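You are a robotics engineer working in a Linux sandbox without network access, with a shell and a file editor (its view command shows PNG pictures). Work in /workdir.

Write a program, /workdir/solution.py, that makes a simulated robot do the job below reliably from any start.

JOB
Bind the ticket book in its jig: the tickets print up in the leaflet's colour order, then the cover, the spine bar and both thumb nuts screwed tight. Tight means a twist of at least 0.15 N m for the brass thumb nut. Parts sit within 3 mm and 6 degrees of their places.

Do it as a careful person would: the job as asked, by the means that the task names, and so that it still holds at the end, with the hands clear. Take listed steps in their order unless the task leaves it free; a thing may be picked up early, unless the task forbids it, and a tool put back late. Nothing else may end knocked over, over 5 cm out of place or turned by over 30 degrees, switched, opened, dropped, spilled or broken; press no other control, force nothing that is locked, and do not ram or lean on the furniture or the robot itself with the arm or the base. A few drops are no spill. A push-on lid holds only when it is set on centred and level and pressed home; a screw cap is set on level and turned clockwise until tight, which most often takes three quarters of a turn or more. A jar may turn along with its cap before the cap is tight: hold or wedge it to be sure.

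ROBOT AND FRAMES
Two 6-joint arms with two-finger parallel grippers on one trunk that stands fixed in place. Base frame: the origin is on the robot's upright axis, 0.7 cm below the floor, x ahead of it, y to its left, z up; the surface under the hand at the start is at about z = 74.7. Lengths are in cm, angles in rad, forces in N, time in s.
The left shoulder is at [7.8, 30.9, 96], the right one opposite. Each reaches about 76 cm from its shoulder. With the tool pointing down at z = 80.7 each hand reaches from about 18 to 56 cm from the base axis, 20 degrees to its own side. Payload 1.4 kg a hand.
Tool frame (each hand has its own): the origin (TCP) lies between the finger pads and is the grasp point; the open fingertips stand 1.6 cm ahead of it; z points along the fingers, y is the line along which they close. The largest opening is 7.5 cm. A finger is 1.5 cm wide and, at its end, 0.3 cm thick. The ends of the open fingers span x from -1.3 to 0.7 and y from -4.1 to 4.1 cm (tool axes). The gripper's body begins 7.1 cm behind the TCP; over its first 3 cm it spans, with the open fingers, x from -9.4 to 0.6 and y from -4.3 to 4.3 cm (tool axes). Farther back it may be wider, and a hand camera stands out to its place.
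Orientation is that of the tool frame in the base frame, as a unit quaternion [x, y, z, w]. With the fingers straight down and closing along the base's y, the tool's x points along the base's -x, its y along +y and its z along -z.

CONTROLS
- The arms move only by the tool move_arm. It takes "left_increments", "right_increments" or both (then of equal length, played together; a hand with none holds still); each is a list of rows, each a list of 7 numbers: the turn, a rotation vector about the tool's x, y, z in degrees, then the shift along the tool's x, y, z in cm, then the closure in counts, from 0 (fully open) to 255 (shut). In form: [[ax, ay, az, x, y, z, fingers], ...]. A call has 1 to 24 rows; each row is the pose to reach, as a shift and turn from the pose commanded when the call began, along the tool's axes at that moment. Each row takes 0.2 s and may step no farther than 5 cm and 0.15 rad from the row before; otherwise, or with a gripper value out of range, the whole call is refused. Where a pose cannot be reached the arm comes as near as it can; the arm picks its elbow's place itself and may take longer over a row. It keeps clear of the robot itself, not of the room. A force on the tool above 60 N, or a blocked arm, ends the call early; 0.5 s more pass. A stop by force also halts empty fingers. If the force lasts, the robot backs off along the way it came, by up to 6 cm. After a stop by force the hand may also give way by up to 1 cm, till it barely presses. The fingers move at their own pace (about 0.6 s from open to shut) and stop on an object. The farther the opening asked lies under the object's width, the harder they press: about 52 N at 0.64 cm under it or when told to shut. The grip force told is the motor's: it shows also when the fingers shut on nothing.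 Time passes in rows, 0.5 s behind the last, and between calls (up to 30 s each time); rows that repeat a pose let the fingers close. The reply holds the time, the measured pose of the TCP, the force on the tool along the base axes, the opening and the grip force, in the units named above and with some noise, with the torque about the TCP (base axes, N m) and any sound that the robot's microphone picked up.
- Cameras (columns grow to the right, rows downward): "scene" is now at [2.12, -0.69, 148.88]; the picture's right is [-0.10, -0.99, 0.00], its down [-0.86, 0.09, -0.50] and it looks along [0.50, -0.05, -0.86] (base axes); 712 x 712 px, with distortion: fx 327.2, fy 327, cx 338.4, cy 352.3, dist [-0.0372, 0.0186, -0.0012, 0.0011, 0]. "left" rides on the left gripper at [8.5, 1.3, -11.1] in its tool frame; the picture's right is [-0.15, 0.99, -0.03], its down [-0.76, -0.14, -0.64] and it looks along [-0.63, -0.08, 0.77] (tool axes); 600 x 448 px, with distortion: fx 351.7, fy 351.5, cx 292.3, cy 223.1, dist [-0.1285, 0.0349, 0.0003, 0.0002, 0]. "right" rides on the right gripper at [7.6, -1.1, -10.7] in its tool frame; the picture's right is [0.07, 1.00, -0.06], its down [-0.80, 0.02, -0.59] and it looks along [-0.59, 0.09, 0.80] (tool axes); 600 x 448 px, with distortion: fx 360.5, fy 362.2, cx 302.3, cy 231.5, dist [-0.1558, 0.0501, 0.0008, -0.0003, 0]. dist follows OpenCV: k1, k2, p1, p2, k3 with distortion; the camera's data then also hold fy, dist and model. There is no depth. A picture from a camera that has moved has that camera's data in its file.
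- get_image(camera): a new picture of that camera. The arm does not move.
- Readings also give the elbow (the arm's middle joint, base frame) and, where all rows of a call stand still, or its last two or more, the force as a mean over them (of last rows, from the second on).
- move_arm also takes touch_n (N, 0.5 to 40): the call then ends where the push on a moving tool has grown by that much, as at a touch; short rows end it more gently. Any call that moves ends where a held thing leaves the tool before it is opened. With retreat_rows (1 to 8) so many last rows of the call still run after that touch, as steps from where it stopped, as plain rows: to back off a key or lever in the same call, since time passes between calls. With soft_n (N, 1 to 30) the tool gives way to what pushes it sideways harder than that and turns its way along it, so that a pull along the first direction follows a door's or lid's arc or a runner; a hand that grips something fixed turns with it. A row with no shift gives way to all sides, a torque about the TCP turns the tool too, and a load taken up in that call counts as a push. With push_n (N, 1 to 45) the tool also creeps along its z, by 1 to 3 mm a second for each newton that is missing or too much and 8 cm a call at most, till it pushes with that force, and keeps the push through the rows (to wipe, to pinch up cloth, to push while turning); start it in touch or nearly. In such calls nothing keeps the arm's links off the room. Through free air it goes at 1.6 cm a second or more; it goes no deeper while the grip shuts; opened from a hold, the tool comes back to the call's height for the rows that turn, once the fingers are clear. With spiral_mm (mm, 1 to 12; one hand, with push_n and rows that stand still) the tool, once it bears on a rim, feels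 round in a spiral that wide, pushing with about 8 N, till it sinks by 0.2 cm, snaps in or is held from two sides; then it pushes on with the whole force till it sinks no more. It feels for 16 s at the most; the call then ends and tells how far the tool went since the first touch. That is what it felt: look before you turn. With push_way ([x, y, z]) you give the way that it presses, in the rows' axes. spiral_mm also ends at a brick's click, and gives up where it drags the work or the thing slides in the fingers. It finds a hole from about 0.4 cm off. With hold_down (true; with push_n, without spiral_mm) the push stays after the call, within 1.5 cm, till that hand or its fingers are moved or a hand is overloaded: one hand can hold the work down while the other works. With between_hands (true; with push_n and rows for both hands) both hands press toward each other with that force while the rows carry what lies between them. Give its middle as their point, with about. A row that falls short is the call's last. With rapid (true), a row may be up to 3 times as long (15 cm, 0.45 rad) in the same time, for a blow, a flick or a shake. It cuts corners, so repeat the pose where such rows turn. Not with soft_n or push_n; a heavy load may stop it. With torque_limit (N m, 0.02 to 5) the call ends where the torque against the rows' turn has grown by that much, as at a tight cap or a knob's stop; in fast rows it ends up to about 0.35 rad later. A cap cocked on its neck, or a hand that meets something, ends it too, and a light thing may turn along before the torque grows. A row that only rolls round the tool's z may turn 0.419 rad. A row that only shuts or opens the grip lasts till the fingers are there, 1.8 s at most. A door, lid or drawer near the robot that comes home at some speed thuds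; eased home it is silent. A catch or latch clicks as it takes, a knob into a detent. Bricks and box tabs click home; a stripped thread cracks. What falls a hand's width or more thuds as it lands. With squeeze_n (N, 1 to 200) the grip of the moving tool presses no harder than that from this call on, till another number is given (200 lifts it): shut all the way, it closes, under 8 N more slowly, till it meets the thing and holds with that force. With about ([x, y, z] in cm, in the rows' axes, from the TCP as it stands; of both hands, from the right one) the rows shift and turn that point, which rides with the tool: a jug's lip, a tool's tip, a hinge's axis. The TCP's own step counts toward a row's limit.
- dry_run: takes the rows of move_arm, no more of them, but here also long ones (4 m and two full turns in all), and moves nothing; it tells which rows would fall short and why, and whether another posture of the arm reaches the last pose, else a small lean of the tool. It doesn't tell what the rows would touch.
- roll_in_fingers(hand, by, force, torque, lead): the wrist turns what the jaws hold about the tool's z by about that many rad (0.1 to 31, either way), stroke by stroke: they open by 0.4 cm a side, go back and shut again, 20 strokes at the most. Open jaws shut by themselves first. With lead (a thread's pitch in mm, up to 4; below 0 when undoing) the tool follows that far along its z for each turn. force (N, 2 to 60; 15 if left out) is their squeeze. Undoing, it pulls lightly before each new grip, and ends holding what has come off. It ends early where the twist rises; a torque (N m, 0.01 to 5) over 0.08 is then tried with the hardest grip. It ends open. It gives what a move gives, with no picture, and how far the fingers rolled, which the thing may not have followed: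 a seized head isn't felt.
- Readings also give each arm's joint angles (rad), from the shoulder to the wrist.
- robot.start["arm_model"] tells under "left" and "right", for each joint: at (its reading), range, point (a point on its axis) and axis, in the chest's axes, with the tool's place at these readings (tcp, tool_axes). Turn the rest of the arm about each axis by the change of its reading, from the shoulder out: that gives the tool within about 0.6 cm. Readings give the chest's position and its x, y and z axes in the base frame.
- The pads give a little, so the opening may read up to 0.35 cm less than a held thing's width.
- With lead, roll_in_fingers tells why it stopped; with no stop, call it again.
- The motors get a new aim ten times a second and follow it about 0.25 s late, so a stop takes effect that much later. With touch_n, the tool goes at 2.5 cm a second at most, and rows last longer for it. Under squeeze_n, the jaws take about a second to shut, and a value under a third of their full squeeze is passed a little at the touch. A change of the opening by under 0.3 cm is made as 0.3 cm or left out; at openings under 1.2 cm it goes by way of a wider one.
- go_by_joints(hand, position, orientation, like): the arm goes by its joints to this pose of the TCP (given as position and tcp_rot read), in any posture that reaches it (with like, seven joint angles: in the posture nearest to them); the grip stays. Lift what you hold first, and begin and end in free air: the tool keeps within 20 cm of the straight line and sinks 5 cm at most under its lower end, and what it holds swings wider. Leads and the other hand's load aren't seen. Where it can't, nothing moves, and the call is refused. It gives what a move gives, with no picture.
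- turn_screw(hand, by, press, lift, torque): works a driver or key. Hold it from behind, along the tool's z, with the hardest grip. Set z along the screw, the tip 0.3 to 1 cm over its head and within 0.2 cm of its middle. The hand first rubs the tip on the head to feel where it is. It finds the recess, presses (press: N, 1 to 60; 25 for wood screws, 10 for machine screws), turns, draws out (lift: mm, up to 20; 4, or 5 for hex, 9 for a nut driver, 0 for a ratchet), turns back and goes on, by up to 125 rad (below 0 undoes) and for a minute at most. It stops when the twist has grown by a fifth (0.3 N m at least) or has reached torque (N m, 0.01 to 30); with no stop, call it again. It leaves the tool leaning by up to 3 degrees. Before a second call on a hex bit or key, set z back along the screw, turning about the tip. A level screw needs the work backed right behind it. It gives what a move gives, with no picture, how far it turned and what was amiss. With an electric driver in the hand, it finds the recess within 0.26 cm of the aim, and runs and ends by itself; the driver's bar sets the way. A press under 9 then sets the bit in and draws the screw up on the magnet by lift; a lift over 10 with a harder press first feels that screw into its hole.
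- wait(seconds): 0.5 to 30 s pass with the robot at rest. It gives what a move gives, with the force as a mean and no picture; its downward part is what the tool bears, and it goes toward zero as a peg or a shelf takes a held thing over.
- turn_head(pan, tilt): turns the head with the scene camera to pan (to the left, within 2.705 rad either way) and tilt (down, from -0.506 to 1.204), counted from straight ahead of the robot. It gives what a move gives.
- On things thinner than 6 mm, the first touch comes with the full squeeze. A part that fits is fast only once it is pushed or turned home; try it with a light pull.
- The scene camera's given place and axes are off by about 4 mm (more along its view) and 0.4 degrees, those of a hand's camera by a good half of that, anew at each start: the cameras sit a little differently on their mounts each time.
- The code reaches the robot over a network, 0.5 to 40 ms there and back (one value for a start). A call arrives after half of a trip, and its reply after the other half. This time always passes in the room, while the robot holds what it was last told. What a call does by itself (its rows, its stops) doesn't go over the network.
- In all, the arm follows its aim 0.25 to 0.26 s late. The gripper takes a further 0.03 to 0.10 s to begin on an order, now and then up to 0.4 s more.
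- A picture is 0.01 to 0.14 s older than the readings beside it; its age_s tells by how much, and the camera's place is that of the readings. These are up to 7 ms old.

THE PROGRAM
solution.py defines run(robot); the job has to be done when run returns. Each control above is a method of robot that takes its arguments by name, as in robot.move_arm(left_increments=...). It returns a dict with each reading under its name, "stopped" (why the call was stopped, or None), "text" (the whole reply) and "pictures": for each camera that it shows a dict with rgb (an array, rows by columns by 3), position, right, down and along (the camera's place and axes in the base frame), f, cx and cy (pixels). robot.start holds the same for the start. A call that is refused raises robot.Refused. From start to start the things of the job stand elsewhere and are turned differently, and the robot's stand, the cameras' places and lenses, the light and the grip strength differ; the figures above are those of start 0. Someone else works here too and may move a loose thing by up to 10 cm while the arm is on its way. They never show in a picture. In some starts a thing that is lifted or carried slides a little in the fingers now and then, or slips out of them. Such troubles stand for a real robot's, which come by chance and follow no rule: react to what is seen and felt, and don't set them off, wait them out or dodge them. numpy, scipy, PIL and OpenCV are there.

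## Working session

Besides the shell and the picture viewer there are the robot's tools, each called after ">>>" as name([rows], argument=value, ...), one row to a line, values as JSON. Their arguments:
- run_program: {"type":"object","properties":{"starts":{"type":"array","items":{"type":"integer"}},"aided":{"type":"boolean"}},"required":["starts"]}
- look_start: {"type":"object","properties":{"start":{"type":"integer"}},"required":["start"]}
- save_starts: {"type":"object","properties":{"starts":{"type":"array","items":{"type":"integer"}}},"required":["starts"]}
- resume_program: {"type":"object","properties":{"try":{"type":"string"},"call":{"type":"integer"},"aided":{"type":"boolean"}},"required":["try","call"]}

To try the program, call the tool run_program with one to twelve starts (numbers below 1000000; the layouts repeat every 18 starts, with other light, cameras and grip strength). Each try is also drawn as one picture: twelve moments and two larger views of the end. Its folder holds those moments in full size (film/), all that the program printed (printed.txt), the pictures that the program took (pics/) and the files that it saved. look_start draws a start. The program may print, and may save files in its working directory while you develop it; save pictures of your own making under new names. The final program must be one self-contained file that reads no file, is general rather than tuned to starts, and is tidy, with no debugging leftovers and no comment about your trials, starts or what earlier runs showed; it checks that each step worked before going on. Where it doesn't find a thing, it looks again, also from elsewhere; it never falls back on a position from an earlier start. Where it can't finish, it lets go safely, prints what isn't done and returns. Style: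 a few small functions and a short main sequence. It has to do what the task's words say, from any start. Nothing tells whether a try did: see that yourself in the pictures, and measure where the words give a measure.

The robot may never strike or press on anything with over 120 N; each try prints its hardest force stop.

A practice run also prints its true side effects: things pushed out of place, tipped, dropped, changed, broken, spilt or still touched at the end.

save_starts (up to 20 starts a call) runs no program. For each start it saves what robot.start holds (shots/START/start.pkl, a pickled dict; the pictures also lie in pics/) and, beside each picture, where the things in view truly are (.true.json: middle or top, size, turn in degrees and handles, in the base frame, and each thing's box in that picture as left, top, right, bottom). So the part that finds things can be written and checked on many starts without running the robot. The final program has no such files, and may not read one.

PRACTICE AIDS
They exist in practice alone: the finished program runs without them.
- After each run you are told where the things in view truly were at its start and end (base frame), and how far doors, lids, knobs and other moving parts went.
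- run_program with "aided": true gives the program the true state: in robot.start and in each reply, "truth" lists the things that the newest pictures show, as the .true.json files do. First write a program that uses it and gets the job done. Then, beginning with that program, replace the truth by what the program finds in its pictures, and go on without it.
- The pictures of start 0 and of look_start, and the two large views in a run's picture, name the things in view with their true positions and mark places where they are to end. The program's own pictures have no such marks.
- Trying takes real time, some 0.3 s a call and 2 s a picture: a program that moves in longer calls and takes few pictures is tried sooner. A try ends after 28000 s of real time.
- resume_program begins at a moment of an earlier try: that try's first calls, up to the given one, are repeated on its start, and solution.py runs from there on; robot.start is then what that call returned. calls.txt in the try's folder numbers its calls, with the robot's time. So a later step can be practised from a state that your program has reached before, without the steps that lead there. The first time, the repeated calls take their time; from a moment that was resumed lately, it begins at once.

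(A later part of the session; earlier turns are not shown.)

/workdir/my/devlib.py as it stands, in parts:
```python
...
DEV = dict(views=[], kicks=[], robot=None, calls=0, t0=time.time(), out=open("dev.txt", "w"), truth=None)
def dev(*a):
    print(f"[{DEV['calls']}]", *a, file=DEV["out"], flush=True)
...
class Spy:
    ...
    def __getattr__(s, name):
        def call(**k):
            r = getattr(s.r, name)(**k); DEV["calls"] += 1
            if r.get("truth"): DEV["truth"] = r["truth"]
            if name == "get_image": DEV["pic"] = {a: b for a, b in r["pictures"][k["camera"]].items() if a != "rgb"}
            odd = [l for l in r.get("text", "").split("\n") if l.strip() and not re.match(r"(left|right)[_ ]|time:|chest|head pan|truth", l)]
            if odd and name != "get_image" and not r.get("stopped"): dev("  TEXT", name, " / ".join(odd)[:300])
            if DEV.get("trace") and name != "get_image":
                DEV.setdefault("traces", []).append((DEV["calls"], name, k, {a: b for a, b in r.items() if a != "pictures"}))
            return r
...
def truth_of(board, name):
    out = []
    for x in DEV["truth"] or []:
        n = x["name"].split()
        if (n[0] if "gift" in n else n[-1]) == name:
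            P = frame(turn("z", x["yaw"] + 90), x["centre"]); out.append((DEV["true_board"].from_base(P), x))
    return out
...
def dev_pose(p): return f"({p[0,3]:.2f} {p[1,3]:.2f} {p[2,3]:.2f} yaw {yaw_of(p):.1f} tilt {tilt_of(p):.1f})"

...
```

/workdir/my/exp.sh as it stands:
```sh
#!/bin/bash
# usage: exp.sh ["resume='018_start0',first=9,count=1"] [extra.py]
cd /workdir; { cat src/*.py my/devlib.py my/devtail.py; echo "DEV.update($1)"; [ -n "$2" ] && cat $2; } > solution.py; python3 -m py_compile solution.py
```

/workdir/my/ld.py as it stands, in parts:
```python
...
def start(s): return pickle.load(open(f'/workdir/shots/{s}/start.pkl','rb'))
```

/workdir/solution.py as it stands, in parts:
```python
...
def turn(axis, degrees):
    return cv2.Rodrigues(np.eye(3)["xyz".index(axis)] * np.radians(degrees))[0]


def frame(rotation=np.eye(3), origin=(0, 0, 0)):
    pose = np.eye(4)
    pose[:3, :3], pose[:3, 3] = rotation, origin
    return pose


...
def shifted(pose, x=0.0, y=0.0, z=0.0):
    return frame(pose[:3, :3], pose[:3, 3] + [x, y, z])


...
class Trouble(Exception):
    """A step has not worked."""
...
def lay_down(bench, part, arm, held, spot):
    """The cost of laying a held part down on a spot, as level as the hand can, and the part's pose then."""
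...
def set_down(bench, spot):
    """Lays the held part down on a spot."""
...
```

```bash
cd /workdir; cat src/00_const.py src/80_plan.py src/90_job.py
```

```text
"""Binds the ticket book: the tickets in the leaflet's order, the cover, the spine bar and two thumb nuts.

The arms are soft and their readings are off, so each hand finds its true pose from the grid that is printed
on the board. Lengths are in cells of that grid (about a centimetre), unless they are marked as cm.
"""
from collections import namedtuple
from contextlib import suppress
from itertools import combinations, product

import cv2
import numpy as np
from scipy.optimize import least_squares, linear_sum_assignment
from scipy.spatial.transform import Rotation as Rot

# The kit. Sizes: width, length, thickness, and how far the holes lie from the middle line.
BOARD, JIG = np.array([32.0, 80.0]), np.array([5.0, 0.0])
BOARD_HEIGHT = 75.0  # cm; a first guess, which the calibration replaces
POSTS = np.array([[6.9, -3.6, 4.17], [6.9, 3.6, 4.17]])
JIG_WALL, BACK_TOP, BAR_TOP, RAIL_TOP, TABLE_TOP = 1.5, 1.1, 3.55, 0.8, -1.0
SIZES = {"ticket": (5.2, 11.8, 0.2, 1.9), "cover": (5.4, 12.0, 0.25, 1.9),
         "bar": (1.4, 11.0, 0.8, 0.0), "nut": (1.8, 1.8, 1.0, 0.0)}
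HOLE_RADIUS, NOTCH_X = 0.27, -0.65

# Hue (degrees) and saturation, taken against the grey of the board.
TICKETS = {"blue": (-157, 0.48), "green": (126, 0.38), "orange": (35, 0.8), "pink": (-14, 0.29),
           "purple": (-73, 0.32), "red": (-1, 0.79), "yellow": (54, 0.78)}
COLOURS = {**TICKETS, "back": (34, 0.43), "cover": (34, 0.43), "bar": (22, 0.42), "nut": (45, 0.8)}

# The robot, in cm and rad. Joints: swing, shoulder, elbow, wrist pitch, wrist yaw, roll.
DOWN = np.diag([-1.0, 1.0, -1.0])
ARM_BASE = np.array([6.0, 30.0, 96.0])
ARM_LINKS = np.array([[2, 0, 0], [0, 0, 26.4], [24.5, 0, 6], [0, 0, -7.4], [0, 0, 0], [-4.4, 0, -16.63]])
JOINT_RANGE = np.array([[-1.5, -1.4, -1.15, -3.0, -1.4, -2.02], [1.5, 2.0, 1.4, -0.06, 1.4, 2.02]])
SAG = np.array([0, 0, 0, 0.0008, 0, 0])
FRICTION = np.array([0.006, 0.018, 0.015, 0.011, 0.012, 0.01])
KICKS = np.array([[0.013, 0.04, 0.031, 0.016, 0.021, 0.021], [0.014, 0.033, 0.021, 0.014, 0.02, 0.021]])
KICK_GAIN = np.array([1.8, 1.5, 1.3, 2.0, 2.1, 2.0])
FINGER = np.array([[-5.6, 0, -6.0], [-4.06, 0, -3.5], [-1.86, 0, 0], [-0.53, 0, 1.5], [0.54, 0, 1.5],
                   [0.54, 0.31, 1.5], [0.6, 0.47, 0], [0.6, 1.02, -2], [0.6, 2.3, -5], [0.6, 2.7, -7.2]])
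HAND = np.array([[x, side * y, z] for side in (1, -1)
                 for x, y, z in ((-9.4, 4.3, -7.1), (0.6, 6, -7.1), (6.5, 3.5, -8.5), (10.8, 3.5, -11))])
SHUT_HAND = HAND.clip([-np.inf, -4.3, -np.inf], [np.inf, 4.3, np.inf])

# Working figures. A slack bounds the three shifts and the three turns of a pose.
TRAVEL_HEIGHT = 8.5
SURVEY = [(-10, 28, 14, -50, 0), (5, 26, 9, 10, -10), (-9, 8, 11, 20, 5), (4, 1, 12, 45, 0), (5, -1, 8.5, 90, -10)]
SURPRISE = np.repeat([1.6, 0.07], 3)
FLAT = [1, 1, 1e-5, 1e-6, 1e-6, 0.2]
ROUGH = np.array([0.3, 0.3, 0.3, 0.03, 0.03, 0.04])
CLOSE = np.array([0.14, 0.14, 0.11, 0.014, 0.014, 0.02])
HOVER = np.array([0.2, 0.2, 0.15, 0.012, 0.02, 0.05])
LEANS = (5, -5, 15, -12, 25, -19, -25, -31)
AROUND_NUT = 4.2  # cm; the opening between two strokes
SQUEEZE, HARD_SQUEEZE = 15, 200  # N
STIFF, TIGHT = 0.21, 0.3  # N m; more than the job asks, since the joints' friction blurs the reading
FIRST_TURN, STROKE_ROWS, MOST_TURNS, MOST_MOVES = 20, 23, 13, 18


# ---------------------------------------------------------------- choosing a hand and a grasp

# A grasp closes across a part's width, `shift` from its middle, with the camera toward one end (`way`).
# For a far part or a leaning one the jaws may be askew and tipped.
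Grasp = namedtuple("Grasp", "arm way lean shift skew tip", defaults=(0, 0, 0))
Move = namedtuple("Move", "cost grasp start goal final")


def opening_for(part, grasp):
    """How wide the jaws open to take a part, in cm."""
    skew = np.radians(abs(grasp.skew))
    return min(part.width * grasp.arm.board.cell / np.cos(skew) + 1.2 * np.tan(skew) + (1.1 if grasp.tip else 1.9), 7.5)


def fingertips(arm, tool, opening):
    return apply(tool, np.concatenate([outline[3:6] for outline in finger_outline(opening)]) / arm.board.cell)


def grip_depth(part, pose, grasp):
    """How far the fingertips go below the middle of a part; farthest for a card that has air under its edges."""
    edges = apply(pose, [[side * part.width / 2, grasp.shift, -part.thick / 2] for side in (1, -1)])
    below = part.thick / 2 - 0.22
    if part.is_card:
        below = np.ptp(edges[:, 2]) / 2 + (0.6 if edges[:, 2].min() < RAIL_TOP + 0.2 else 0.1)
    return min(below + 0.02 * abs(grasp.tip), edges[:, 2].mean() - floor_under(edges).max() - 0.12)


def grasp_pose(part, pose, grasp):
    """The tool pose that takes a part."""
    centre, depth = apply(pose, [0, grasp.shift, -part.thick / 2]), grip_depth(part, pose, grasp)
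    across = np.degrees(np.arctan2(pose[1, 0], pose[0, 0]))
    tool = hand_pose((0, 0, 0), across + grasp.way + grasp.skew, grasp.lean, grasp.tip)
    tips = fingertips(grasp.arm, tool, opening_for(part, grasp))
    pad = apply(tool, [-0.011 * grasp.lean - 0.1, 0, FINGER[3, 2] / grasp.arm.board.cell - 0.7 * depth])
    return shifted(tool, *(centre - [pad[0], pad[1], depth + tips[:, 2].min()]))


def gripped(part, pose, grasp):
    """The part's pose in the tool's frame, once the jaws have closed on it; askew, they turn a narrow part."""
    pivot, turned = frame(origin=(0, grasp.shift, 0)), frame(turn("z", 0 if part.is_card else grasp.skew))
    return inverse(grasp_pose(part, pose, grasp)) @ pose @ pivot @ turned @ inverse(pivot)


def clutter(view, points):
    """The share of the points that don't show bare board behind them."""
    pixels = view.project(points)
    return np.mean(np.where(view.sees(pixels), 1 - sample(view.bare, pixels), 0.3))


def behind_book(part, pose, eye):
    """Whether the book, as high as it is by now, hides a small part from a camera."""
    sight = np.linspace(apply(pose, part.mouth), eye, 30)
    over_book = np.all(abs(sight[:, :2] - JIG) < np.array(SIZES["cover"][:2]) / 2 + 0.4, axis=1)
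    return not part.is_card and not over_book[0] and np.any(over_book & (sight[:, 2] < part.level + 0.3))


def meets_post(arm, tool, opening):
    """Whether a post would be under or between the open fingers."""
    x, y, z = apply(inverse(tool), POSTS).T * arm.board.cell
    back = np.interp(z, FINGER[:4, 2], FINGER[:4, 0])
    return np.any((back - 0.7 < x) & (x < 1.2) & (abs(y) < opening / 2 + 0.7) & (z < 2))


def meets_wall(arm, tool, opening):
    """Whether an open finger would come down on one of the jig's end walls."""
    points = apply(tool, np.concatenate([outline[2:7] for outline in finger_outline(opening)]) / arm.board.cell)
    x, y = abs(points[:, :2] - JIG).T
    return np.any((x < 4.1) & (3.7 < y) & (y < 7.5) & ((x > 2.4) | (y > 5.7)) & (points[:, 2] < JIG_WALL + 0.2))


def take_cost(bench, part, pose, grasp, view=None):
    """The cost of taking a part with a grasp, and which of its twin poses that is for."""
    options = []
    for twin in part.twins(pose):
        tool = grasp_pose(part, twin, grasp)
        slant = tool[:3, 1] @ twin[:3, 2] * part.is_card
        cost = bench.strain(grasp.arm, tool) + abs(grasp.skew) / 12 + abs(grasp.tip) / 3 + 75 * slant ** 2
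        if view is not None and cost < np.inf:
            beside = apply(twin, [[side * (part.width / 2 + gap), grasp.shift + y, 0]
                                  for side in (1, -1) for gap in (0.6, 1.0, 1.4) for y in (-1, -0.5, 0, 0.5, 1)])
            cost += 6 * clutter(view, beside) + 12 * (floor_under(beside).max() > apply(twin, part.mouth / 2)[2])
            cost += 15 * behind_book(part, twin, (tool @ grasp.arm.camera_in_tool())[:3, 3])
            cost += 10 * sum(meets(grasp.arm, tool, opening_for(part, grasp)) for meets in (meets_post, meets_wall))
            cost += 3 * sum(np.all(abs(twist_between(tool, failed)) < 5 * ROUGH) for failed in part.failures)
        options.append((cost, twin))
    return min(options, key=first)


def finish(bench, part, arm, held):
    """The cost of bringing a held part onto the posts, and the part's pose as it meets them.

    Where the arm is too short for a level part, the part goes on with its near edge hanging a little."""
    options = []
    for hang in {"nut": (0,), "bar": (0, 2, 4, 6)}.get(part.kind, (0, 2, 4, 6, 8, 10, 13)):
        pose = frame(turn("y", -hang), part.posts.mean(0)) @ frame(origin=-part.mouth)
        for twin in part.twins(pose):
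            ends = [twin, twin @ frame(turn("z", -FIRST_TURN))] if part.kind == "nut" else [twin]
            strain = max(bench.strain(arm, shifted(end, z=0.3) @ inverse(held)) for end in ends)
            options.append(((hang / 3) ** 1.5 + strain, twin))
    return min(options, key=first)


def lay_down(bench, part, arm, held, spot):
    """The cost of laying a held part down on a spot, as level as the hand can, and the part's pose then."""
    options = []
    for twin, tilt in product(part.twins(spot), (0, 12, -12, 25, -25, 38, -38)):
        if not options or tilt ** 2 / 60 < min(cost for cost, _ in options):
            pose = twin @ frame(turn("x", tilt))
            tips = fingertips(arm, pose @ inverse(held), part.width + 1)
            rise = max(spot[2, 3] - part.thick - apply(pose, part.corners)[:, 2].min(), 0.1 - tips[:, 2].min())
            pose = shifted(pose, z=rise + 0.08)
            options.append((tilt ** 2 / 60 + bench.strain(arm, pose @ inverse(held)), pose))
    return min(options, key=first)


def crowding(bench, part, pose):
    """A cost of a place for a part: it grows with the other things there and with the way from the free middle."""
    xs, ys = (np.linspace(-1, 1, count) * (size / 2 + 1.3) for count, size in ((7, part.width), (13, part.length)))
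    points = apply(pose, list(product(xs, ys, [0.3])))
    others = points[part.distance(apply(inverse(part.pose), points)) > 1] if part.pose[2, 3] < 0.9 else points
    return 60 * clutter(bench.overview, others) + np.hypot(pose[0, 3] + 6, pose[1, 3]) / 15


def stopovers(bench, part):
    """Poses in which a part can be laid down to be gripped anew, each with a cost."""
    options = []
    if part.is_card and abs(part.pose[2, 3] - RAIL_TOP - part.thick) < 0.01 and not part.face_down:
        options += [(2 + abs(yaw) / 30, frame(turn("z", half + yaw), part.pose[:3, 3]))
                    for half in (0, 180) for yaw in range(-24, 25, 8)]
    poses = [frame(turn("z", yaw), (x, y, part.thick)) for x, y, yaw
             in product(range(-13, -1, 2), range(-12, 13, 3), (0,) if part.kind == "nut" else range(0, 180, 30))]
    spots = [(4 + crowding(bench, part, pose) + count_near(pose, part.stops, 3.5) ** 2, pose) for pose in poses]
    for cost, pose in sorted(spots, key=first)[:12 if part.kind == "nut" else 40]:
        options += [(cost, pose @ frame(turn("z", half))) for half in ((0, 180) if part.is_card else (0,))]
    return sorted(options, key=first)


def page_turn(bench, part, grasp):
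    """The cost and tool poses of standing a card, held by one end, on the other and leaning it over like a page."""
    arc = [hand_pose(turn("y", -angle) @ [part.length / 2 + abs(grasp.shift), 0, 0], 0, -70)
           @ frame(origin=(0.5, 0, -1.3)) for angle in range(100, 113, 3)]
    best = np.inf, []
    for cost, spot in stopovers(bench, part):
        cost += abs(spot[0, 3] + 6) / 3
        if cost < best[0]:
            tools = [spot @ frame(turn("z", 90), (0, part.length / 2, -part.thick)) @ pose for pose in arc]
            best = min(best, (cost + max(bench.strain(grasp.arm, tool) for tool in tools), tools), key=first)
    return best


def best_move(bench, part, view, grasps, finals):
    """The cheapest move: the final one, onto the posts or over, or one to a stopover where a final grasp will do."""
    def finish_cost(pose, grasp):
        if part.face_down:
            return page_turn(bench, part, grasp)[0]
        cost, _ = finish(bench, part, grasp.arm, gripped(part, pose, grasp))
        return cost + ((grasp.lean - 5) / 22) ** 2 + abs(grasp.shift) / 2.5

    finishes = {grasp: finish_cost(frame(origin=(0, 20, 1)), grasp) for grasp in finals}
    takes = {grasp: take_cost(bench, part, part.pose, grasp, view) for grasp in dict.fromkeys(finals + grasps)}
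    crooked = np.inf if tilt_of(part.pose) > (9 if part.is_card else 4) or in_jig(part.pose[:3, 3]) else 0
    best = min((Move(cost + finishes.get(grasp, np.inf) + crooked, grasp, start, None, True)
                for grasp, (cost, start) in takes.items()), key=first)
    firsts = sorted(((cost + ((grasp.lean - 5) / 35) ** 2 + abs(grasp.shift) / 4, grasp, start)
                     for grasp in grasps for cost, start in [takes[grasp]]), key=first)
    for cost, spot in stopovers(bench, part):
        if cost + firsts[0][0] + min(finishes.values()) >= best.cost:
            break
        cost += min(take_cost(bench, part, spot, grasp)[0] + rest for grasp, rest in finishes.items() if rest < np.inf)
        for take, grasp, start in firsts:
            if cost + take < best.cost:
                give, _ = lay_down(bench, part, grasp.arm, gripped(part, start, grasp), spot)
                best = min(best, Move(cost + take + give, grasp, start, spot, False), key=first)
    return best


def plan(bench, part, view):
    """The best next move for a part; far-reaching grasps are weighed only where no plain one will do."""
    is_nut, ways = part.kind == "nut", (90, -90) if part.is_card else (90,)
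    plain = [Grasp(*choice) for choice in product(bench.arms, ways, LEANS, (0,) if is_nut else (0, 1.6, -1.6))]
    by_the_end = [Grasp(arm, way, lean, 4.5 * np.sign(way)) for arm, way, lean in product(bench.arms, ways, (29, 32))]
    finals = by_the_end if part.face_down else plain
    move = best_move(bench, part, view, plain, finals)
    if move.cost > 12:
        shifts, skews = ((0,), (0,)) if is_nut else ((0, 2.5, -2.5), (0, 10, -10, 20, -20, 30, -30))
        for_cards = (0, 4, -4) if tilt_of(part.pose) < 12 else range(-30, 31, 10)
        tips = for_cards if part.is_card else range(-12, 13, 2) if is_nut else range(-15, 16, 5)
        far = [Grasp(*choice) for choice in product(bench.arms, ways, (15, 25, 29, -31, -38), shifts, skews, tips)]
        move = best_move(bench, part, view, plain + far, finals)
    dev("plan", part.name + "-DOWN" * part.face_down, round(move.cost, 1), move.grasp.arm.hand, move.grasp[1:], "from", dev_pose(move.start), "to", move.final or dev_pose(move.goal))  # DEV
    return move


def turning_plan(bench, nut):
    """The grasp that turns a nut on its post farthest in one stroke, and the yaws of that stroke."""
    options = []
    for grasp in (Grasp(arm, 90, lean) for arm in bench.arms for lean in (0, 12, 24, -12, -24, -34, -44)):
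        yaws = bearing(grasp.arm, nut.posts[0]) - grasp.way + np.arange(112.5, -113, -7.5)
        easy = [bench.strain(grasp.arm, grasp_pose(nut, nut.home @ frame(turn("z", yaw)), grasp)) < 0.4 for yaw in yaws]
        runs = np.split(yaws, np.flatnonzero(np.logical_not(easy)))
< truncated lines 260-395 >
...s = points[np.linalg.norm(np.cross(points - eye, unit(post + [0, 0, 0.5] - eye)), axis=1) > 1.6]
    points = points[before.sees(before.project(points)) & after.sees(after.project(points))]
    was, image = sample(blur(before.log, 1), before.project(points)), blur(after.log, 1)
    if_moved, if_still = (np.std(sample(image, view.project(points)) - was, 0).mean() for view in (before, after))
    dev("    pull", round(np.linalg.norm(before.project(points) - after.project(points), axis=1).mean(), 1), "moved", round(if_moved, 3), "still", round(if_still, 3), after.pose[:3, 3] - before.pose[:3, 3])  # DEV
    return if_moved < if_still


def caught(hold):
    """Whether the held part is a nut that the thread holds: pulled lightly, it stays or takes the book along."""
    arm = hold.arm
    if hold.part.kind != "nut" or hold.depth() < -0.3 or not in_jig(hold.pose()[:3, 3]):
        return False
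    before, start = arm.look(), arm.tool()
    for count in range(7):
        if arm.tool()[2, 3] < start[2, 3] + 0.16:
            arm.dip(arm.tool()[2, 3] - start[2, 3] - 0.22 - 0.12 * count)
    dev("    pulled", round(arm.tool()[2, 3] - start[2, 3], 2))  # DEV
    if arm.tool()[2, 3] > start[2, 3] + 0.08 and not book_follows(before, arm.look(), hold.part.posts[0]):
        return False
    arm.dip(arm.tool()[2, 3] - start[2, 3] + 0.2)
    arm.settle(shifted(start, z=-0.05), CLOSE, tries=4, free=False)
    return True


def hover(hold, goal):
    """Brings the held part to where the shoulder alone would lift it from the goal."""
    arm = hold.arm
    for rise in (1.4, 0.7, 0.7)[int(hold.depth() > -1.2):]:
        hold.check()
        lifted = arm.joints_for(hold.tool_for(goal)) + np.eye(6)[1] * rise / arm.slopes()[2, 1]
        arm.settle(arm.tool(lifted), HOVER, tries=4)


def aim(hold, goal):
    """Lines the holes up just over the posts with the wrist, so that the shoulder will bring them down on them."""
    arm, mouth, is_nut = hold.arm, frame(origin=hold.part.mouth), hold.part.kind == "nut"
    joints = [1, 3, 4] if is_nut else [1, 3, 4, 5]
    weight = np.array([1, 1, 1, 0, 0, abs(hold.part.holes[0, 1])])
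    for slack in np.linspace(0.03, 0.06, 16):
        error, step = twist_between(hold.check() @ mouth, goal @ mouth), np.zeros(6)
        slopes = arm.slopes(apply(hold.held, hold.part.mouth)) * weight[:, None]
        step[joints] = np.linalg.lstsq(slopes[:, joints], error * weight, rcond=None)[0]
        misses, height = np.linalg.norm((slopes * step)[[0, 1, 5]], axis=0) * [0, 0, 0, 1, 1, 1], -error[2]
        if DEV.get("aim"): dev("      aiming", round(height, 2), misses[3:])  # DEV
        if is_nut and height < 0.15:
            break
        if misses.max() > slack * (1 + 2 * (height > 0.55)) and height > 0.07:
            arm.kick(0.85 * step * (misses > 0.8 * slack))
        elif not 0.07 < height < 0.55:
            arm.dip(height - 0.35, free=True)
        else:
            break
    dev("    aim", round((slack - 0.03) / 0.03 * 15), deg(-error), misses[3:])  # DEV
    if misses.max() > 0.25 and not is_nut:
        raise Trouble(f"the {hold.part.name} can't be lined up with the posts")


def goes_on(hold):
    """Lowers the part by the shoulder; tells whether the posts have entered its holes."""
    arm, enough = hold.arm, 0.17 if hold.part.kind == "nut" else 0.3
    for count in range(4):
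        arm.dip(0.6 - min(hold.depth(), 0.2))
        hold.check()
        dev("    depth", round(hold.depth(), 2), dev_pose(hold.pose()), arm.reply[arm.hand + "_contact_force"])  # DEV
        if hold.depth() > enough:
            if abs(apply(hold.pose(), hold.part.mouth) - hold.part.posts.mean(0))[:2].max() > 0.7:
                raise Trouble(f"the {hold.part.name} has come down beside the posts")
            return True
        if count and hold.depth() < enough / 2:
            break
    if not hold.part.is_card:
        hold.check(POSTS[0, 2])
    return False


def bites(hold):
    """Lowers a nut onto its post and gives it a first turn; tells whether the thread has taken it."""
    sunk = goes_on(hold)
    turn_nut(hold, yaw_of(hold.pose()) - np.linspace(5, FIRST_TURN, 4), push=0.3)
    return sunk or caught(hold)


def land(bench):
    """Sets the held part on the posts; where it comes to rest on their tips, tries again a little to the side."""
    hold = bench.hold
    for offset in np.r_[np.zeros((2, 3)), 0.08 * circle(6), 0.16 * circle(10)]:
        cost, goal = finish(bench, hold.part, hold.arm, hold.held)
        if cost == np.inf:
            raise Trouble(f"the {hold.part.name} has turned too far in the fingers")
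        if abs(twist_between(hold.pose(), goal) / ROUGH).max() > 15:
            hold.arm.travel(hold.tool_for(goal, 1.6))
        hover(hold, shifted(goal, *offset))
        aim(hold, shifted(goal, *offset))
        if bites(hold) if hold.part.kind == "nut" else goes_on(hold):
            dev("  LANDED", int(np.linalg.norm(offset) * 100), offset)  # DEV
            return goal
    raise Trouble(f"the {hold.part.name} doesn't go onto the posts")


def slide_down(hold, goal):
    """Lowers a part along the posts as far as the fingertips stay above the jig and the stack."""
    tips = fingertips(hold.arm, hold.tool_for(goal), hold.arm.opening)[:, 2].min()
    way = min(tips - max(hold.part.level, JIG_WALL) - 0.1, POSTS[0, 2] - hold.part.level - 0.1)
    if way > hold.depth():
        hold.arm.follow([hold.tool_for(goal, -depth) for depth in np.arange(way, hold.depth(), -0.3)[::-1]])
    dev("  lowered", round(way, 2), dev_pose(hold.pose()), hold.arm.reply[hold.arm.hand + "_contact_force"])  # DEV


def on_posts(part):
    """Whether the part, as it was last seen, has a post in each hole."""
    holes = apply(part.pose, part.holes - [0, 0, part.thick])
    return all(min(np.linalg.norm((holes - post)[:, :2], axis=1)) < 0.45 for post in part.posts) and (
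        holes[:, 2].max() < POSTS[0, 2])


def seated(view, part):
    """Whether a picture shows the part in its place."""
    score, pose = refit(view, part, shifted(part.home, z=0.3 * (part.kind == "nut")))
    dev("  seated?", dev_pose(pose), round(score, 2), "home", dev_pose(part.home)); dev_mark(part, pose)  # DEV
    if part.kind == "nut":
        return score > 0.45 and abs(pose - part.home).max() < 0.85
    off = abs(apply(pose, part.holes) - apply(part.home, part.holes)).max()
    return score > 0.42 and off < 0.3 and tilt_of(pose) < 6 and looks_right(view, part, pose)


# ---------------------------------------------------------------- work with the shut fingers

def point_at(bench, choices, rise):
    """Brings the shut fingertips over the easiest of these (arm, pose) choices; gives its arm and tool pose."""
    tools = [(arm, pose @ frame(origin=(0, 0, -1.65))) for arm, pose in choices]
    cost, arm, tool = min(((bench.strain(arm, tool, SHUT_HAND) + tilt_of(tool) / 20, arm, tool) for arm, tool in tools),
                          key=first)
    if cost == np.inf:
        raise Trouble("neither hand reaches that far")
    dev("  point at", arm.hand, round(cost, 1), dev_pose(tool))  # DEV
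    bench.take(arm)
    arm.grip(0)
    arm.travel(shifted(tool, z=rise))
    arm.look()
    return arm, tool


def ways_to_touch(bench, spot):
    return [(arm, hand_pose(spot, bearing(arm, spot), lean)) for arm, lean in product(bench.arms, LEANS)]


def press_down(bench, height):
    """Pushes a part that has stuck on the posts down to a height, between the posts."""
    spot, rise = [*POSTS.mean(0)[:2], height], POSTS[0, 2] + 1.5 - height
    arm, tool = point_at(bench, ways_to_touch(bench, spot), rise)
    arm.follow([shifted(tool, z=z) for z in np.linspace(rise, -0.5, 10)])
    dev("  pressed", round(arm.tool()[2, 3] - tool[2, 3], 2), arm.reply[arm.hand + "_contact_force"])  # DEV
    arm.lift()


def hemmed_in(part):
    """Whether the fingers have missed the part where it lies, or it lies on another card, and no slide was tried."""
    on_card = (part.is_card and tilt_of(part.pose) < 4 and not in_jig(part.pose[:3, 3])
               and 0.14 < part.pose[2, 3] - part.thick - RAIL_TOP < 0.45)
    return count_near(part.pose, part.misses) + on_card > count_near(part.pose, part.slides)


def slide_clear(bench, part):
    """Slides a part to a freer place, with the shut fingertips on its top."""
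    part.slides.append(part.pose)
    bench.look()
    way = min(4.5 * circle(12), key=lambda shift: crowding(bench, part, shifted(part.pose, *shift)))
    arm, tool = point_at(bench, ways_to_touch(bench, part.pose[:3, 3]), 3)
    arm.settle(shifted(tool, z=0.5), CLOSE)
    arm.follow([shifted(tool, *(share * way[:2]), -0.8 - 0.6 * share) for share in np.linspace(-0.2, 1, 18).clip(0)])
    dev("SLIDE", part.name, dev_pose(part.pose), way, arm.tool()[:3, 3] - tool[:3, 3], arm.reply[arm.hand + "_contact_force"])  # DEV
    arm.lift()


def draw_nearer(bench, nut):
    """Rakes a nut that lies too far off for a grasp toward the shoulder, with the hand tipped outward."""
    def behind(arm, side, lean, tip):
        yaw = bearing(arm, nut.pose[:3, 3])
        spot = nut.pose[:3, 3] + turn("z", yaw) @ [nut.width / 2 + 0.7 + tip / 70, 0, 0.4 - nut.pose[2, 3]]
        return arm, hand_pose(spot, yaw + 90 * side, lean, -side * tip)

    arm, tool = point_at(bench, [behind(*c) for c in product(bench.arms, (1, -1), (0, -8), range(20, 40, 2))], 3)
    for rise, slack in ((1.5, ROUGH), (1.0, CLOSE), (0, CLOSE)):
        arm.settle(shifted(tool, z=rise), slack)
        arm.look()
    inward = -turn("z", bearing(arm, nut.pose[:3, 3]))[:2, 0]
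    arm.follow([shifted(tool, *(inward * step)) for step in np.linspace(0.3, 4.8, 16)])
    dev("  raked to", dev_pose(arm.tool()), arm.look() and "")  # DEV
    arm.lift()


# ---------------------------------------------------------------- the thumb nuts

def turn_nut(hold, yaws, push=0.0, **options):
    """Turns the held nut about its post through these yaws; gives the twist that stopped it or that is left."""
    top = [*hold.part.posts[0, :2], hold.pose()[2, 3] - push]
    through = hold.arm.follow([hold.tool_for(frame(turn("z", yaw), top)) for yaw in yaws], **options)
    dev("  turned", dev_pose(hold.pose()), hold.arm.opening, hold.arm.reply[hold.arm.hand + "_contact_force"], hold.arm.twist)  # DEV
    return hold.arm.twist if through else TIGHT


def feel_twist(hold, enough):
    """Turns the held nut on in small steps till it resists enough; gives the greatest twist that was felt."""
    twist = 0.0
    for yaw in yaw_of(hold.pose()) - np.arange(4, 64, 4):
        if twist <= enough:
            twist = max(twist, turn_nut(hold, [yaw]))
    return twist


def screw(bench, nut, twist=0.0):
    """Turns a nut on its post, stroke by stroke, till a slow turn shows that it is tight.

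    Where the pads keep slipping round a stiff nut, the twist that counts as proof is lowered toward STIFF."""
    grasp, yaws = turning_plan(bench, nut)
    arm, top, turned, proof = grasp.arm, nut.home[:3, 3] + [0, 0, 0.05], 0, TIGHT
    tools = [grasp_pose(nut, frame(turn("z", yaw), top), grasp) for yaw in yaws]
    bench.take(arm)
    arm.grip(AROUND_NUT)
    arm.travel(shifted(tools[0], z=2))
    while turned < 360 * MOST_TURNS:
        arm.look()
        arm.settle(tools[0], CLOSE * [1, 1, 1.3, 1, 1, 3])
        slow = twist > STIFF
        try:
            arm.grip(0, HARD_SQUEEZE)
            if not pinches(arm, nut):
                raise Trouble("the nut isn't on its post")
            hold = Hold(arm, nut, inverse(arm.tool()) @ frame(turn("z", yaw_of(arm.tool()) - grasp.way), top))
            twist = feel_twist(hold, proof) if slow else turn_nut(hold, yaws[1:], torque_limit=TIGHT)
            arm.play([arm.q])
        finally:
            arm.grip(AROUND_NUT, HARD_SQUEEZE)
        if slow and twist > proof:
            return arm.lift()
        if slow and twist > STIFF:
            proof = max(proof - 0.03, STIFF)
        reached = np.argmin([abs(twist_between(arm.tool(), tool)[5]) for tool in tools])
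        arm.follow([shifted(tools[reached], z=z) for z in (0.6, 1.2, 1.8)]
                   + [shifted(tool, z=1.8) for tool in tools[reached::-1]])
        turned += max(yaws[0] - yaws[reached], 45)
    raise Trouble("the nut turns without coming tight")


# ---------------------------------------------------------------- the job

def advance(bench, part):
    """Brings a part one move nearer to its place; tells whether it is there now."""
    if part.pose is not None and in_jig(part.pose[:3, 3]):
        if any(seated(scout(bench, part.home[:3, 3], aside), part) for aside in (0, 25, -25)):
            return True
    view = find(bench, part)
    if on_posts(part):
        press_down(bench, min(part.home[2, 3], BAR_TOP))
        return False
    if hemmed_in(part):
        slide_clear(bench, part)
        return False
    part.face_down = part.is_card and not shows_print(view, part.pose)
    move = plan(bench, part, view)
    if move.cost == np.inf:
        if part.kind != "nut" or floor_under(part.pose[:3, 3]) < 0:
            raise Trouble(f"no hand can bring the {part.name} to the posts")
        draw_nearer(bench, part)
        return False
    hold = pick(bench, part, move)
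    if not move.final:
        set_down(bench, move.goal)
        return False
    if part.face_down:
        turn_over(bench, move.grasp)
        return False
    goal = land(bench)
    if part.kind != "nut":
        slide_down(hold, goal)
    let_go(bench)
    return part.kind == "nut" or seated(hold.arm.look(), part)


def fit_on(bench, part):
    """Puts one part on the book, starting again from wherever it lies if a step fails."""
    for _ in range(MOST_MOVES):
        try:
            if advance(bench, part):
                return screw(bench, part) if part.kind == "nut" else None
        except Trouble as trouble:
            print(f"Trying again: {trouble}.")
            dev_trouble(trouble)  # DEV
            if bench.hold:
                put_away(bench)
    raise Trouble(f"the {part.name} can't be fitted")


def parts_in_order(colours):
    parts, level = [], BACK_TOP
    for name in colours + ["cover", "bar"]:
        parts.append(Part(name, POSTS, level, parts[-1].name if parts else "back"))
        level += parts[-1].thick
    return parts + [Part("nut", post[None], level, "bar") for post in POSTS]


def run(robot):
    bench, to_do = Bench(robot), parts_in_order(list(TICKETS))
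    try:
        bench.get_ready()
        to_do = parts_in_order(bench.order)
        first_nut = to_do[-2]
        while to_do:
            dev_step(bench, to_do[0])  # DEV
            fit_on(bench, to_do[0])
            to_do.pop(0)
        screw(bench, first_nut, twist=TIGHT)
    except Trouble as trouble:
        print(f"Stopped: {trouble}. Not done: {', '.join(part.name for part in to_do) or 'the last check'}.")
    with suppress(Trouble):
        if bench.hold:
            put_away(bench)
        bench.take(None)
```

```bash
cd /workdir; cat src/70_bench.py; cat my/devtail.py; cat my/brief.py
```

```text
# ---------------------------------------------------------------- the workplace

class Bench:
    """The robot at its work: both arms, the board, the leaflet, the latest overview and what is held."""

    def __init__(self, robot):
        self.robot = robot
        self.overview = self.order = self.leaflet = self.hold = None
        self.board = find_board(View(robot.start["pictures"]["scene"])) or Board(45, 0, BOARD_HEIGHT, 0, 1)
        self.arms = [Arm(robot, hand, self.board) for hand in ("left", "right")]

    def take(self, arm):
        """Parks every arm but this one."""
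        for other in self.arms:
            if other is not arm:
                park(other)

    def look(self):
        """A picture of the whole board, with the hands out of the way."""
        self.take(None)
        self.overview = View(self.robot.get_image(camera="scene")["pictures"]["scene"])
        return self.place_overview()

    def place_overview(self):
        self.overview.pose = self.board.from_base(self.overview.read)
        self.overview.bare, self.overview.board_colour = board_pixels(self.overview)
        return self.overview

    def get_ready(self):
        """Finds the board, reads the leaflet and calibrates the arms."""
        for head in (None, (0, 0.9), (0.3, 0.75), (-0.3, 0.75)):
            if head:
                self.robot.turn_head(pan=head[0], tilt=head[1])
            board = find_board(self.look())
            leaflet = board and read_leaflet(self.overview, board)
            if leaflet:
                break
        else:
            raise Trouble("the board and its leaflet can't be made out")
        self.board, (self.order, self.leaflet) = board, leaflet
        for arm in self.arms:
            arm.board = board
        calibrate(self.arms, [survey(arm, self.place_overview()) for arm in self.arms])

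    def leaflet_gap(self, points):
        """How many cm points lie in front of the leaflet, or beside it."""
        local = apply(inverse(self.leaflet) @ self.board.pose, points * self.board.cell)
        return np.maximum(-local[..., 0], abs(local[..., 1]) - 24)

    def strain(self, arm, pose, hand=HAND):
        """A cost of a tool pose: 0 where it is easy, infinite where it is out of reach or the hand would touch."""
        points = apply(pose, hand / arm.board.cell)
        over_jig = np.all(abs(points[:, :2] - POSTS.mean(0)[:2]) < [6, 9], axis=1)
        in_base = apply(arm.board.pose, points * arm.board.cell)
        gaps = np.r_[points[:, 2] - np.where(over_jig, POSTS[0, 2] + 1, JIG_WALL + 0.5),
                     in_base[:, 0] - np.where(in_base[:, 2] > 88, 12, 16), self.leaflet_gap(points) - 1.5,
                     arm.side * (in_base[:, 1] - parking_place(arm.board, -arm.side)[1]) - 14]
        q, reach = backward(arm.side, arm.board.to_base(pose))
        q = q - arm.offsets
        room = min(gaps.min(), reach - 0.3, 10 * np.min(q - JOINT_RANGE[0]), 10 * np.min(JOINT_RANGE[1] - q))
        return np.inf if room < 0.05 else 8 * max(1 - room, 0) ** 3 + 0.1 * abs(q[5])


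def bearing(arm, place):
    """The yaw at which the hand's camera faces away from the arm's shoulder."""
    way = place - arm.board.from_base(frame(origin=ARM_BASE * [1, arm.side, 1]))[:3, 3]
    return np.degrees(np.arctan2(way[1], way[0]))


def scout(bench, place, aside=0.0, distance=21.0):
    """A hand camera's view of a place, from as nearly above as the nearer arm can get."""
    arm = bench.arms[int(bench.board.to_base(frame(origin=place))[1, 3] < 0)]
    camera = arm.camera_in_tool()
    aim = frame(origin=-apply(camera, distance * unit(np.array([0, -0.2, 1]))))
    poses = [raised(hand_pose(place, bearing(arm, place), lean, aside) @ aim, TRAVEL_HEIGHT)
             for lean in (22, 30, 10, 0, -10, -20)]
    pose = next((p for p in poses if bench.strain(arm, p) < 1), poses[-1])
    bench.take(arm)
    arm.grip(7.5)
    arm.travel(within_reach(arm, pose))
    return arm.look()


def measure(view, part, guess, least=0.95):
    """The pose of a part that should be lying near a guess, or None."""
    if part.kind == "nut":
        pose, score = fit_nut([view], guess, (1.2, 1.2, 0, 0, 0), (13, 13, 1, 1, 1))
        dev("  nut measured", pose[:3, 3], round(score, 2))  # DEV
        return pose if score > 0.4 else None
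    pose = recognise(view, part, guess, least)
    if pose is None or view.fits[0].max() < 1.5: dev("  measured", part.name, view.fits[0], dev_pose(view.fits[1]), pose is not None or getattr(view, "colours", 0))  # DEV
    dev_mark(part, view.fits[1] if pose is None else pose)  # DEV
    return pose


def measure_nut(bench, view, guess):
    """A nut's pose from two views, which also tell its height and whether it lies flat; or None."""
    views = [view, scout(bench, guess[:3, 3], aside=28, distance=19)]
    guess = shifted(guess, z=0.3)
    flat, flat_score = fit_nut(views, guess, (1.2, 1.2, 2, 0, 0), (13, 13, 13, 1, 1), hole=0.25)
    free, free_score = fit_nut(views, flat @ frame(turn("x", 45), [0, -0.35, -0.15]), (0.6, 0.6, 0.75, 45, 165),
                               (7, 7, 7, 5, 12), hole=0.25)
    dev("  nut flat", flat[:3, 3], round(flat_score, 2), "free", dev_pose(free), round(free_score, 2))  # DEV
    if max(flat_score, free_score) < 0.72:
        return None
    sunk = floor_under(flat[:3, 3]) + 1 - flat[2, 3]
    return shifted(flat, z=sunk * (abs(sunk) < 0.4)) if flat_score > free_score - 0.06 else free


def find(bench, part):
    """Looks for a part where it last was, where the overview suggests it, and then all over the board.

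    A place where the fingers have twice shut on nothing is passed over till all others are searched."""
    def sighted(view, heights=(0.7,) if part.kind == "nut" else (0.7, part.level + 0.8), least=0.3):
        return [pose for pose in sightings(view, part, heights, least)
                if bench.leaflet_gap(pose[:3, 3]) > 1.5 and count_near(pose, part.misses) < 2]

    def places():
        if part.pose is not None:
            yield part.pose[:3, 3], 0
        likely = [pose[:3, 3] for pose in sighted(bench.look(), (0.7,), 0.12)[:4]]
        yield from [*product(likely[:1], (0, -25)), *product(likely[1:], (0,))]
        for y, x in product((0, 17, 34, -17, -34), (-12, 0, 13)):
            yield np.array([x, y, 0.0]), 0

    for place, aside in places():
        view = scout(bench, place, aside)
        for guess in sighted(view)[:2]:
            if np.linalg.norm(guess[:2, 3] - place[:2]) > 5:
                view, place = scout(bench, guess[:3, 3]), guess[:3, 3]
                guess = min(sighted(view) or [guess], key=lambda pose: np.linalg.norm(pose[:3, 3] - place))
            dev("  sighted", part.name, dev_pose(guess))  # DEV
            part.pose = (measure_nut(bench, view, guess) if part.kind == "nut"
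                         else measure(view, part, guess, 1.12 if part.is_card else 0.95))
            if part.pose is not None:
                return view
    part.misses.clear()
    raise Trouble(f"the {part.name} is nowhere to be seen")


real_run, real_parts = run, parts_in_order
def dev_ready(bench):
    c = pickle.load(open(f"/workdir/runs/{DEV['resume']}/cal.pkl", "rb"))
    bench.order, bench.leaflet, bench.board = c["order"], c["leaflet"], Board(*c["board"])
    for a, (b, a.mount, a.offsets, a.kicks) in zip(bench.arms, c["arms"]):
        a.board = Board(*b); a.closure = int(255 * (1 - a.opening / 7.5)); a.rest()
    bench.look()
def run(robot):
    global parts_in_order
    spy = dev_start(robot)
    if DEV.get("resume"):
        spy.start = dict(spy.wait(seconds=0.5)); spy.start["pictures"] = spy.get_image(camera="scene")["pictures"]
        Bench.get_ready = dev_ready
    def parts_in_order(c):
        class Rest(list):
            def __getitem__(self, i): return parts[i] if i < 0 else list.__getitem__(self, i)
        parts = real_parts(c)
        return Rest(parts[DEV.get("first", 0):])
    try: real_run(spy)
    except Exception:
        import traceback; dev(traceback.format_exc())
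    finally: dev_end()
import sys,glob,re
for d in sorted(glob.glob(f'/workdir/runs/{sys.argv[1]}_*'),key=lambda d:int(d.split('start')[1])):
    o=f"{d.split('/')[-1]}(L{int(d.split('start')[1])%18}):"; n=0
    for l in open(d+'/dev.txt'):
        w=l.split()
        if len(w)<3: continue
        if w[1]=='turned': n+=1; last=l.split()[-1].strip('[]') or l.split()[-2]; continue
        if n and w[1] in('==','real','TROUBLE'): o+=f' t{n}:{last}'; n=0
        if w[1]=='==': o+=' |'+w[4][:3]
        elif w[1]=='plan': o+=f' {w[4][0]}{w[6].strip(",")}'+('' if 'True' in l else '>')
        elif w[1]=='LANDED': o+=f'#{w[2]}'
        elif w[1]=='TROUBLE': o+=f' T{w[0]}'
        elif w[1]=='view': o+='?'
        elif w[1]=='real': o+=f' || {w[0]} {w[3]}s'
        elif 'Error' in l: o+=' ERR'
    print(o)
```

```bash
cd /workdir; sed -n 1,135p src/90_job.py
```

```text
# ---------------------------------------------------------------- handling a part

def pinches(arm, part):
    """Whether the jaws stand as far apart as they do on this part."""
    return -0.55 < arm.opening - part.width * arm.board.cell < part.width / 6


def refit(view, part, guess, level_known=False):
    """The pose of a part that should be close to a guess, and how well the picture bears it out."""
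    if part.kind == "nut":
        pose, score = fit_nut([view], guess, (0.5, 0.5, 0, 0, 0), (9, 9, 1, 1, 1))
        return score, frame(guess[:3, :3], pose[:3, 3])
    freedom = [0.3, 1, 0.5, 0.2, 0.1, 0.1] if part.is_card and not level_known else FLAT
    fits = [fit_part(view, part, guess, freedom, (40, 28, 18, 11, 6, 3, 2)[skip:]) for skip in (4, 2, 0)]
    return max(((support(agreement), pose) for pose, agreement in fits), key=first)


class Hold:
    """A part in a hand; `held` is its pose in the tool's frame."""

    def __init__(self, arm, part, held):
        self.arm, self.part, self.held = arm, part, held

    def pose(self):
        return self.arm.tool() @ self.held

    def tool_for(self, pose, rise=0.0):
        return shifted(pose, z=rise) @ inverse(self.held)

    def depth(self):
        """How far below the posts' tips the holes are, for the one that is highest."""
        return POSTS[0, 2] - apply(self.pose(), self.part.holes - [0, 0, self.part.thick])[:, 2].max()

    def check(self, level=None):
        """Looks whether the part has slid in the fingers; `level` is the height of its underside, where known."""
        if not pinches(self.arm, self.part):
            raise Trouble(f"the {self.part.name} isn't between the fingers")
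        view, guess = self.arm.look(), self.pose()
        if level is not None:
            guess = shifted(guess, z=level - apply(guess, self.part.mouth)[2])
        score, pose = refit(view, self.part, guess, level is not None)
        slid = abs(apply(pose, self.part.holes) - apply(guess, self.part.holes)).max() > 0.14
        if level is not None or score < 0.7 or slid: dev("    held", dev_pose(pose), round(score, 2), "moved", deg(twist_between(self.pose(), pose)), self.arm.opening)  # DEV
        dev_mark(self.part, pose)  # DEV
        if score > 0.5 and (slid or level is not None):
            self.held = inverse(self.arm.tool()) @ pose
        return self.pose()


def pick(bench, part, move):
    """Takes a part, looking again on the way down whether it still lies there."""
    grasp, arm, pose = move.grasp, move.grasp.arm, move.start
    part.failures.append(grasp_pose(part, pose, grasp))
    bench.take(arm)
    arm.grip(opening_for(part, grasp))
    arm.travel(shifted(grasp_pose(part, pose, grasp), z=2.6))
    for rise, slack in ((1.3, ROUGH), (0, CLOSE), (0, CLOSE)):
        seen = measure(arm.look(), part, pose)
        if seen is not None:
            part.pose, seen = seen, min(part.twins(seen), key=lambda twin: abs(twin - pose)[:3, :3].max())
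        if seen is None or abs(twist_between(pose, seen) / ROUGH).max() > 5:
            raise Trouble(f"the {part.name} doesn't lie as it did")
        if abs(twist_between(pose, seen) / ROUGH).max() > 0.5: dev("  SHIFTED", deg(twist_between(pose, seen)))  # DEV
        pose = seen
        arm.settle(shifted(grasp_pose(part, pose, grasp), z=rise), slack)
    if grip_depth(part, pose, grasp) < 0.3 if part.is_card else grasp.tip:
        arm.dip(0.6)
        arm.grip(opening_for(part, grasp) - 0.6)
        arm.dip(0.6)
    arm.grip(0)
    dev("  gripped", arm.opening, deg(twist_between(grasp_pose(part, pose, grasp), arm.tool())))  # DEV
    part.misses += [] if pinches(arm, part) else [pose]
    bench.hold = Hold(arm, part, inverse(arm.tool()) @ grasp_pose(part, pose, grasp) @ gripped(part, pose, grasp))
    bench.hold.check(apply(pose, part.mouth)[2])
    arm.lift()
    part.failures.clear()
    return bench.hold


def let_go(bench):
    """Opens the fingers and lifts the hand clear."""
    hold, bench.hold = bench.hold, None
    hold.part.pose = hold.pose()
    hold.arm.grip(hold.part.width * hold.arm.board.cell + (2.4 if in_jig(hold.part.pose[:3, 3]) else 1.6))
    hold.arm.lift()


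def set_down(bench, spot):
    """Lays the held part down on a spot."""
    hold = bench.hold
    hold.part.stops.append(spot)
    hold.arm.travel(hold.tool_for(lay_down(bench, hold.part, hold.arm, hold.held, spot)[1], 2.2))
    hold.check()
    _, pose = lay_down(bench, hold.part, hold.arm, hold.held, spot)
    hold.arm.settle(hold.tool_for(pose), ROUGH * [1, 1, 0.4, 1, 1, 1], tries=4, free=False)
    dev("  set down", dev_pose(hold.pose()), "for", dev_pose(pose))  # DEV
    let_go(bench)


def turn_over(bench, grasp):
    """Lays the held card down on its other face."""
    _, tools = page_turn(bench, bench.hold.part, grasp)
    grasp.arm.travel(shifted(tools[0], z=1), tools[0][2, 3] + POSTS[0, 2] + 1)
    grasp.arm.follow(tools)
    let_go(bench)


def put_away(bench):
    """Frees the hand: what it still holds is laid down on a clear spot."""
    hold = bench.hold
    try:
        if pinches(hold.arm, hold.part) and not caught(hold):
            hold.arm.lift()
            spots = [(cost + lay_down(bench, hold.part, hold.arm, hold.held, spot)[0], spot)
                     for cost, spot in stopovers(bench, hold.part)]
            set_down(bench, min(spots, key=first)[1])
    except Trouble as trouble:
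        print(f"While laying the {hold.part.name} down: {trouble}.")
    if bench.hold:
        let_go(bench)


# ---------------------------------------------------------------- onto the posts

def book_follows(before, after, post):
    """Whether the book has gone along with the camera between two pictures."""
    points = np.array([[x, y, BAR_TOP - SIZES["bar"][2] * (abs(x - post[0]) > 0.75)]
                       for x in np.arange(2.2, 7.7, 0.06) for y in np.arange(-6.1, 6.1, 0.06)])
    eye = before.pose[:3, 3]
    points = points[np.linalg.norm(np.cross(points - eye, unit(post + [0, 0, 0.5] - eye)), axis=1) > 1.6]
    points = points[before.sees(before.project(points)) & after.sees(after.project(points))]
    was, image = sample(blur(before.log, 1), before.project(points)), blur(after.log, 1)
    if_moved, if_still = (np.std(sample(image, view.project(points)) - was, 0).mean() for view in (before, after))
```

```bash
cd /workdir; python3 - <<'E'
p='my/devlib.py'; s=open(p).read()
if 'limit' not in s:
    s=s.replace('''            r = getattr(s.r, name)(**k); DEV["calls"] += 1
''','''            if DEV["calls"] > DEV.get("limit", 1500): raise SystemError("dev stop: call limit")
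            r = getattr(s.r, name)(**k); DEV["calls"] += 1
''')
    open(p,'w').write(s)
E
cat > my/x8.py <<'E'

_land, _plan, _fit_on = land, plan, fit_on
class Done(Exception): pass
def plan(bench, part, view):
    if part.name in DEV.get("flip", ()) and not part.face_down and not getattr(part, "was_down", 0): dev("forcing"); part.face_down = True
    elif part.face_down: part.was_down = True
    return _plan(bench, part, view)
def cards(bench, names):
    now, DEV["truth"] = DEV["truth"], bench.robot.start["truth"]
    out = [p for n in names for p, x in truth_of(bench.board, n)]
    DEV["truth"] = now
    return [p @ frame(turn("z", h)) for p in out for h in (0, 180)]
def land(bench):
    hold = bench.hold; part = hold.part
    if part.name not in DEV.get("flip", ()) and not getattr(part, "dropped", 0):
        part.dropped = 1
        if part.name == "red": spots = [shifted(p, z=0.33) @ frame(turn("z", 5), (0.4, 0.5, 0)) for p in cards(bench, ("blue", "purple", "pink", "cover"))]
        elif part.name == "orange": spots = [shifted(p, z=0.33) @ frame(turn("z", 8), (s * 5.2, 0, 0)) for p in cards(bench, ("blue", "purple", "pink", "cover")) for s in (1, -1)]
        else: spots = [frame(origin=(6, 8.45 * hold.arm.side, 1.3))]
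        cost, spot = min(((lay_down(bench, part, hold.arm, hold.held, s)[0], s) for s in spots), key=first)
        dev("TRAP", part.name, cost, dev_pose(spot))
        if cost < np.inf:
            set_down(bench, spot); part.stops.clear()
            raise Trouble("drop")
    if part.kind == "nut":
        dev("NUT TAKEN"); raise SystemError("dev stop: done")
    return _land(bench)
def fit_on(bench, part):
    if part.name in ("red", "orange", "yellow", "nut"): _fit_on(bench, part)
_print = print
def print(*a, **k):
    if k: _print(*a, **k)
E
my/exp.sh "most=14,limit=700,flip=('yellow',)" my/x8.py; tail -5 solution.py
```

```text
def fit_on(bench, part):
    if part.name in ("red", "orange", "yellow", "nut"): _fit_on(bench, part)
_print = print
def print(*a, **k):
    if k: _print(*a, **k)
```

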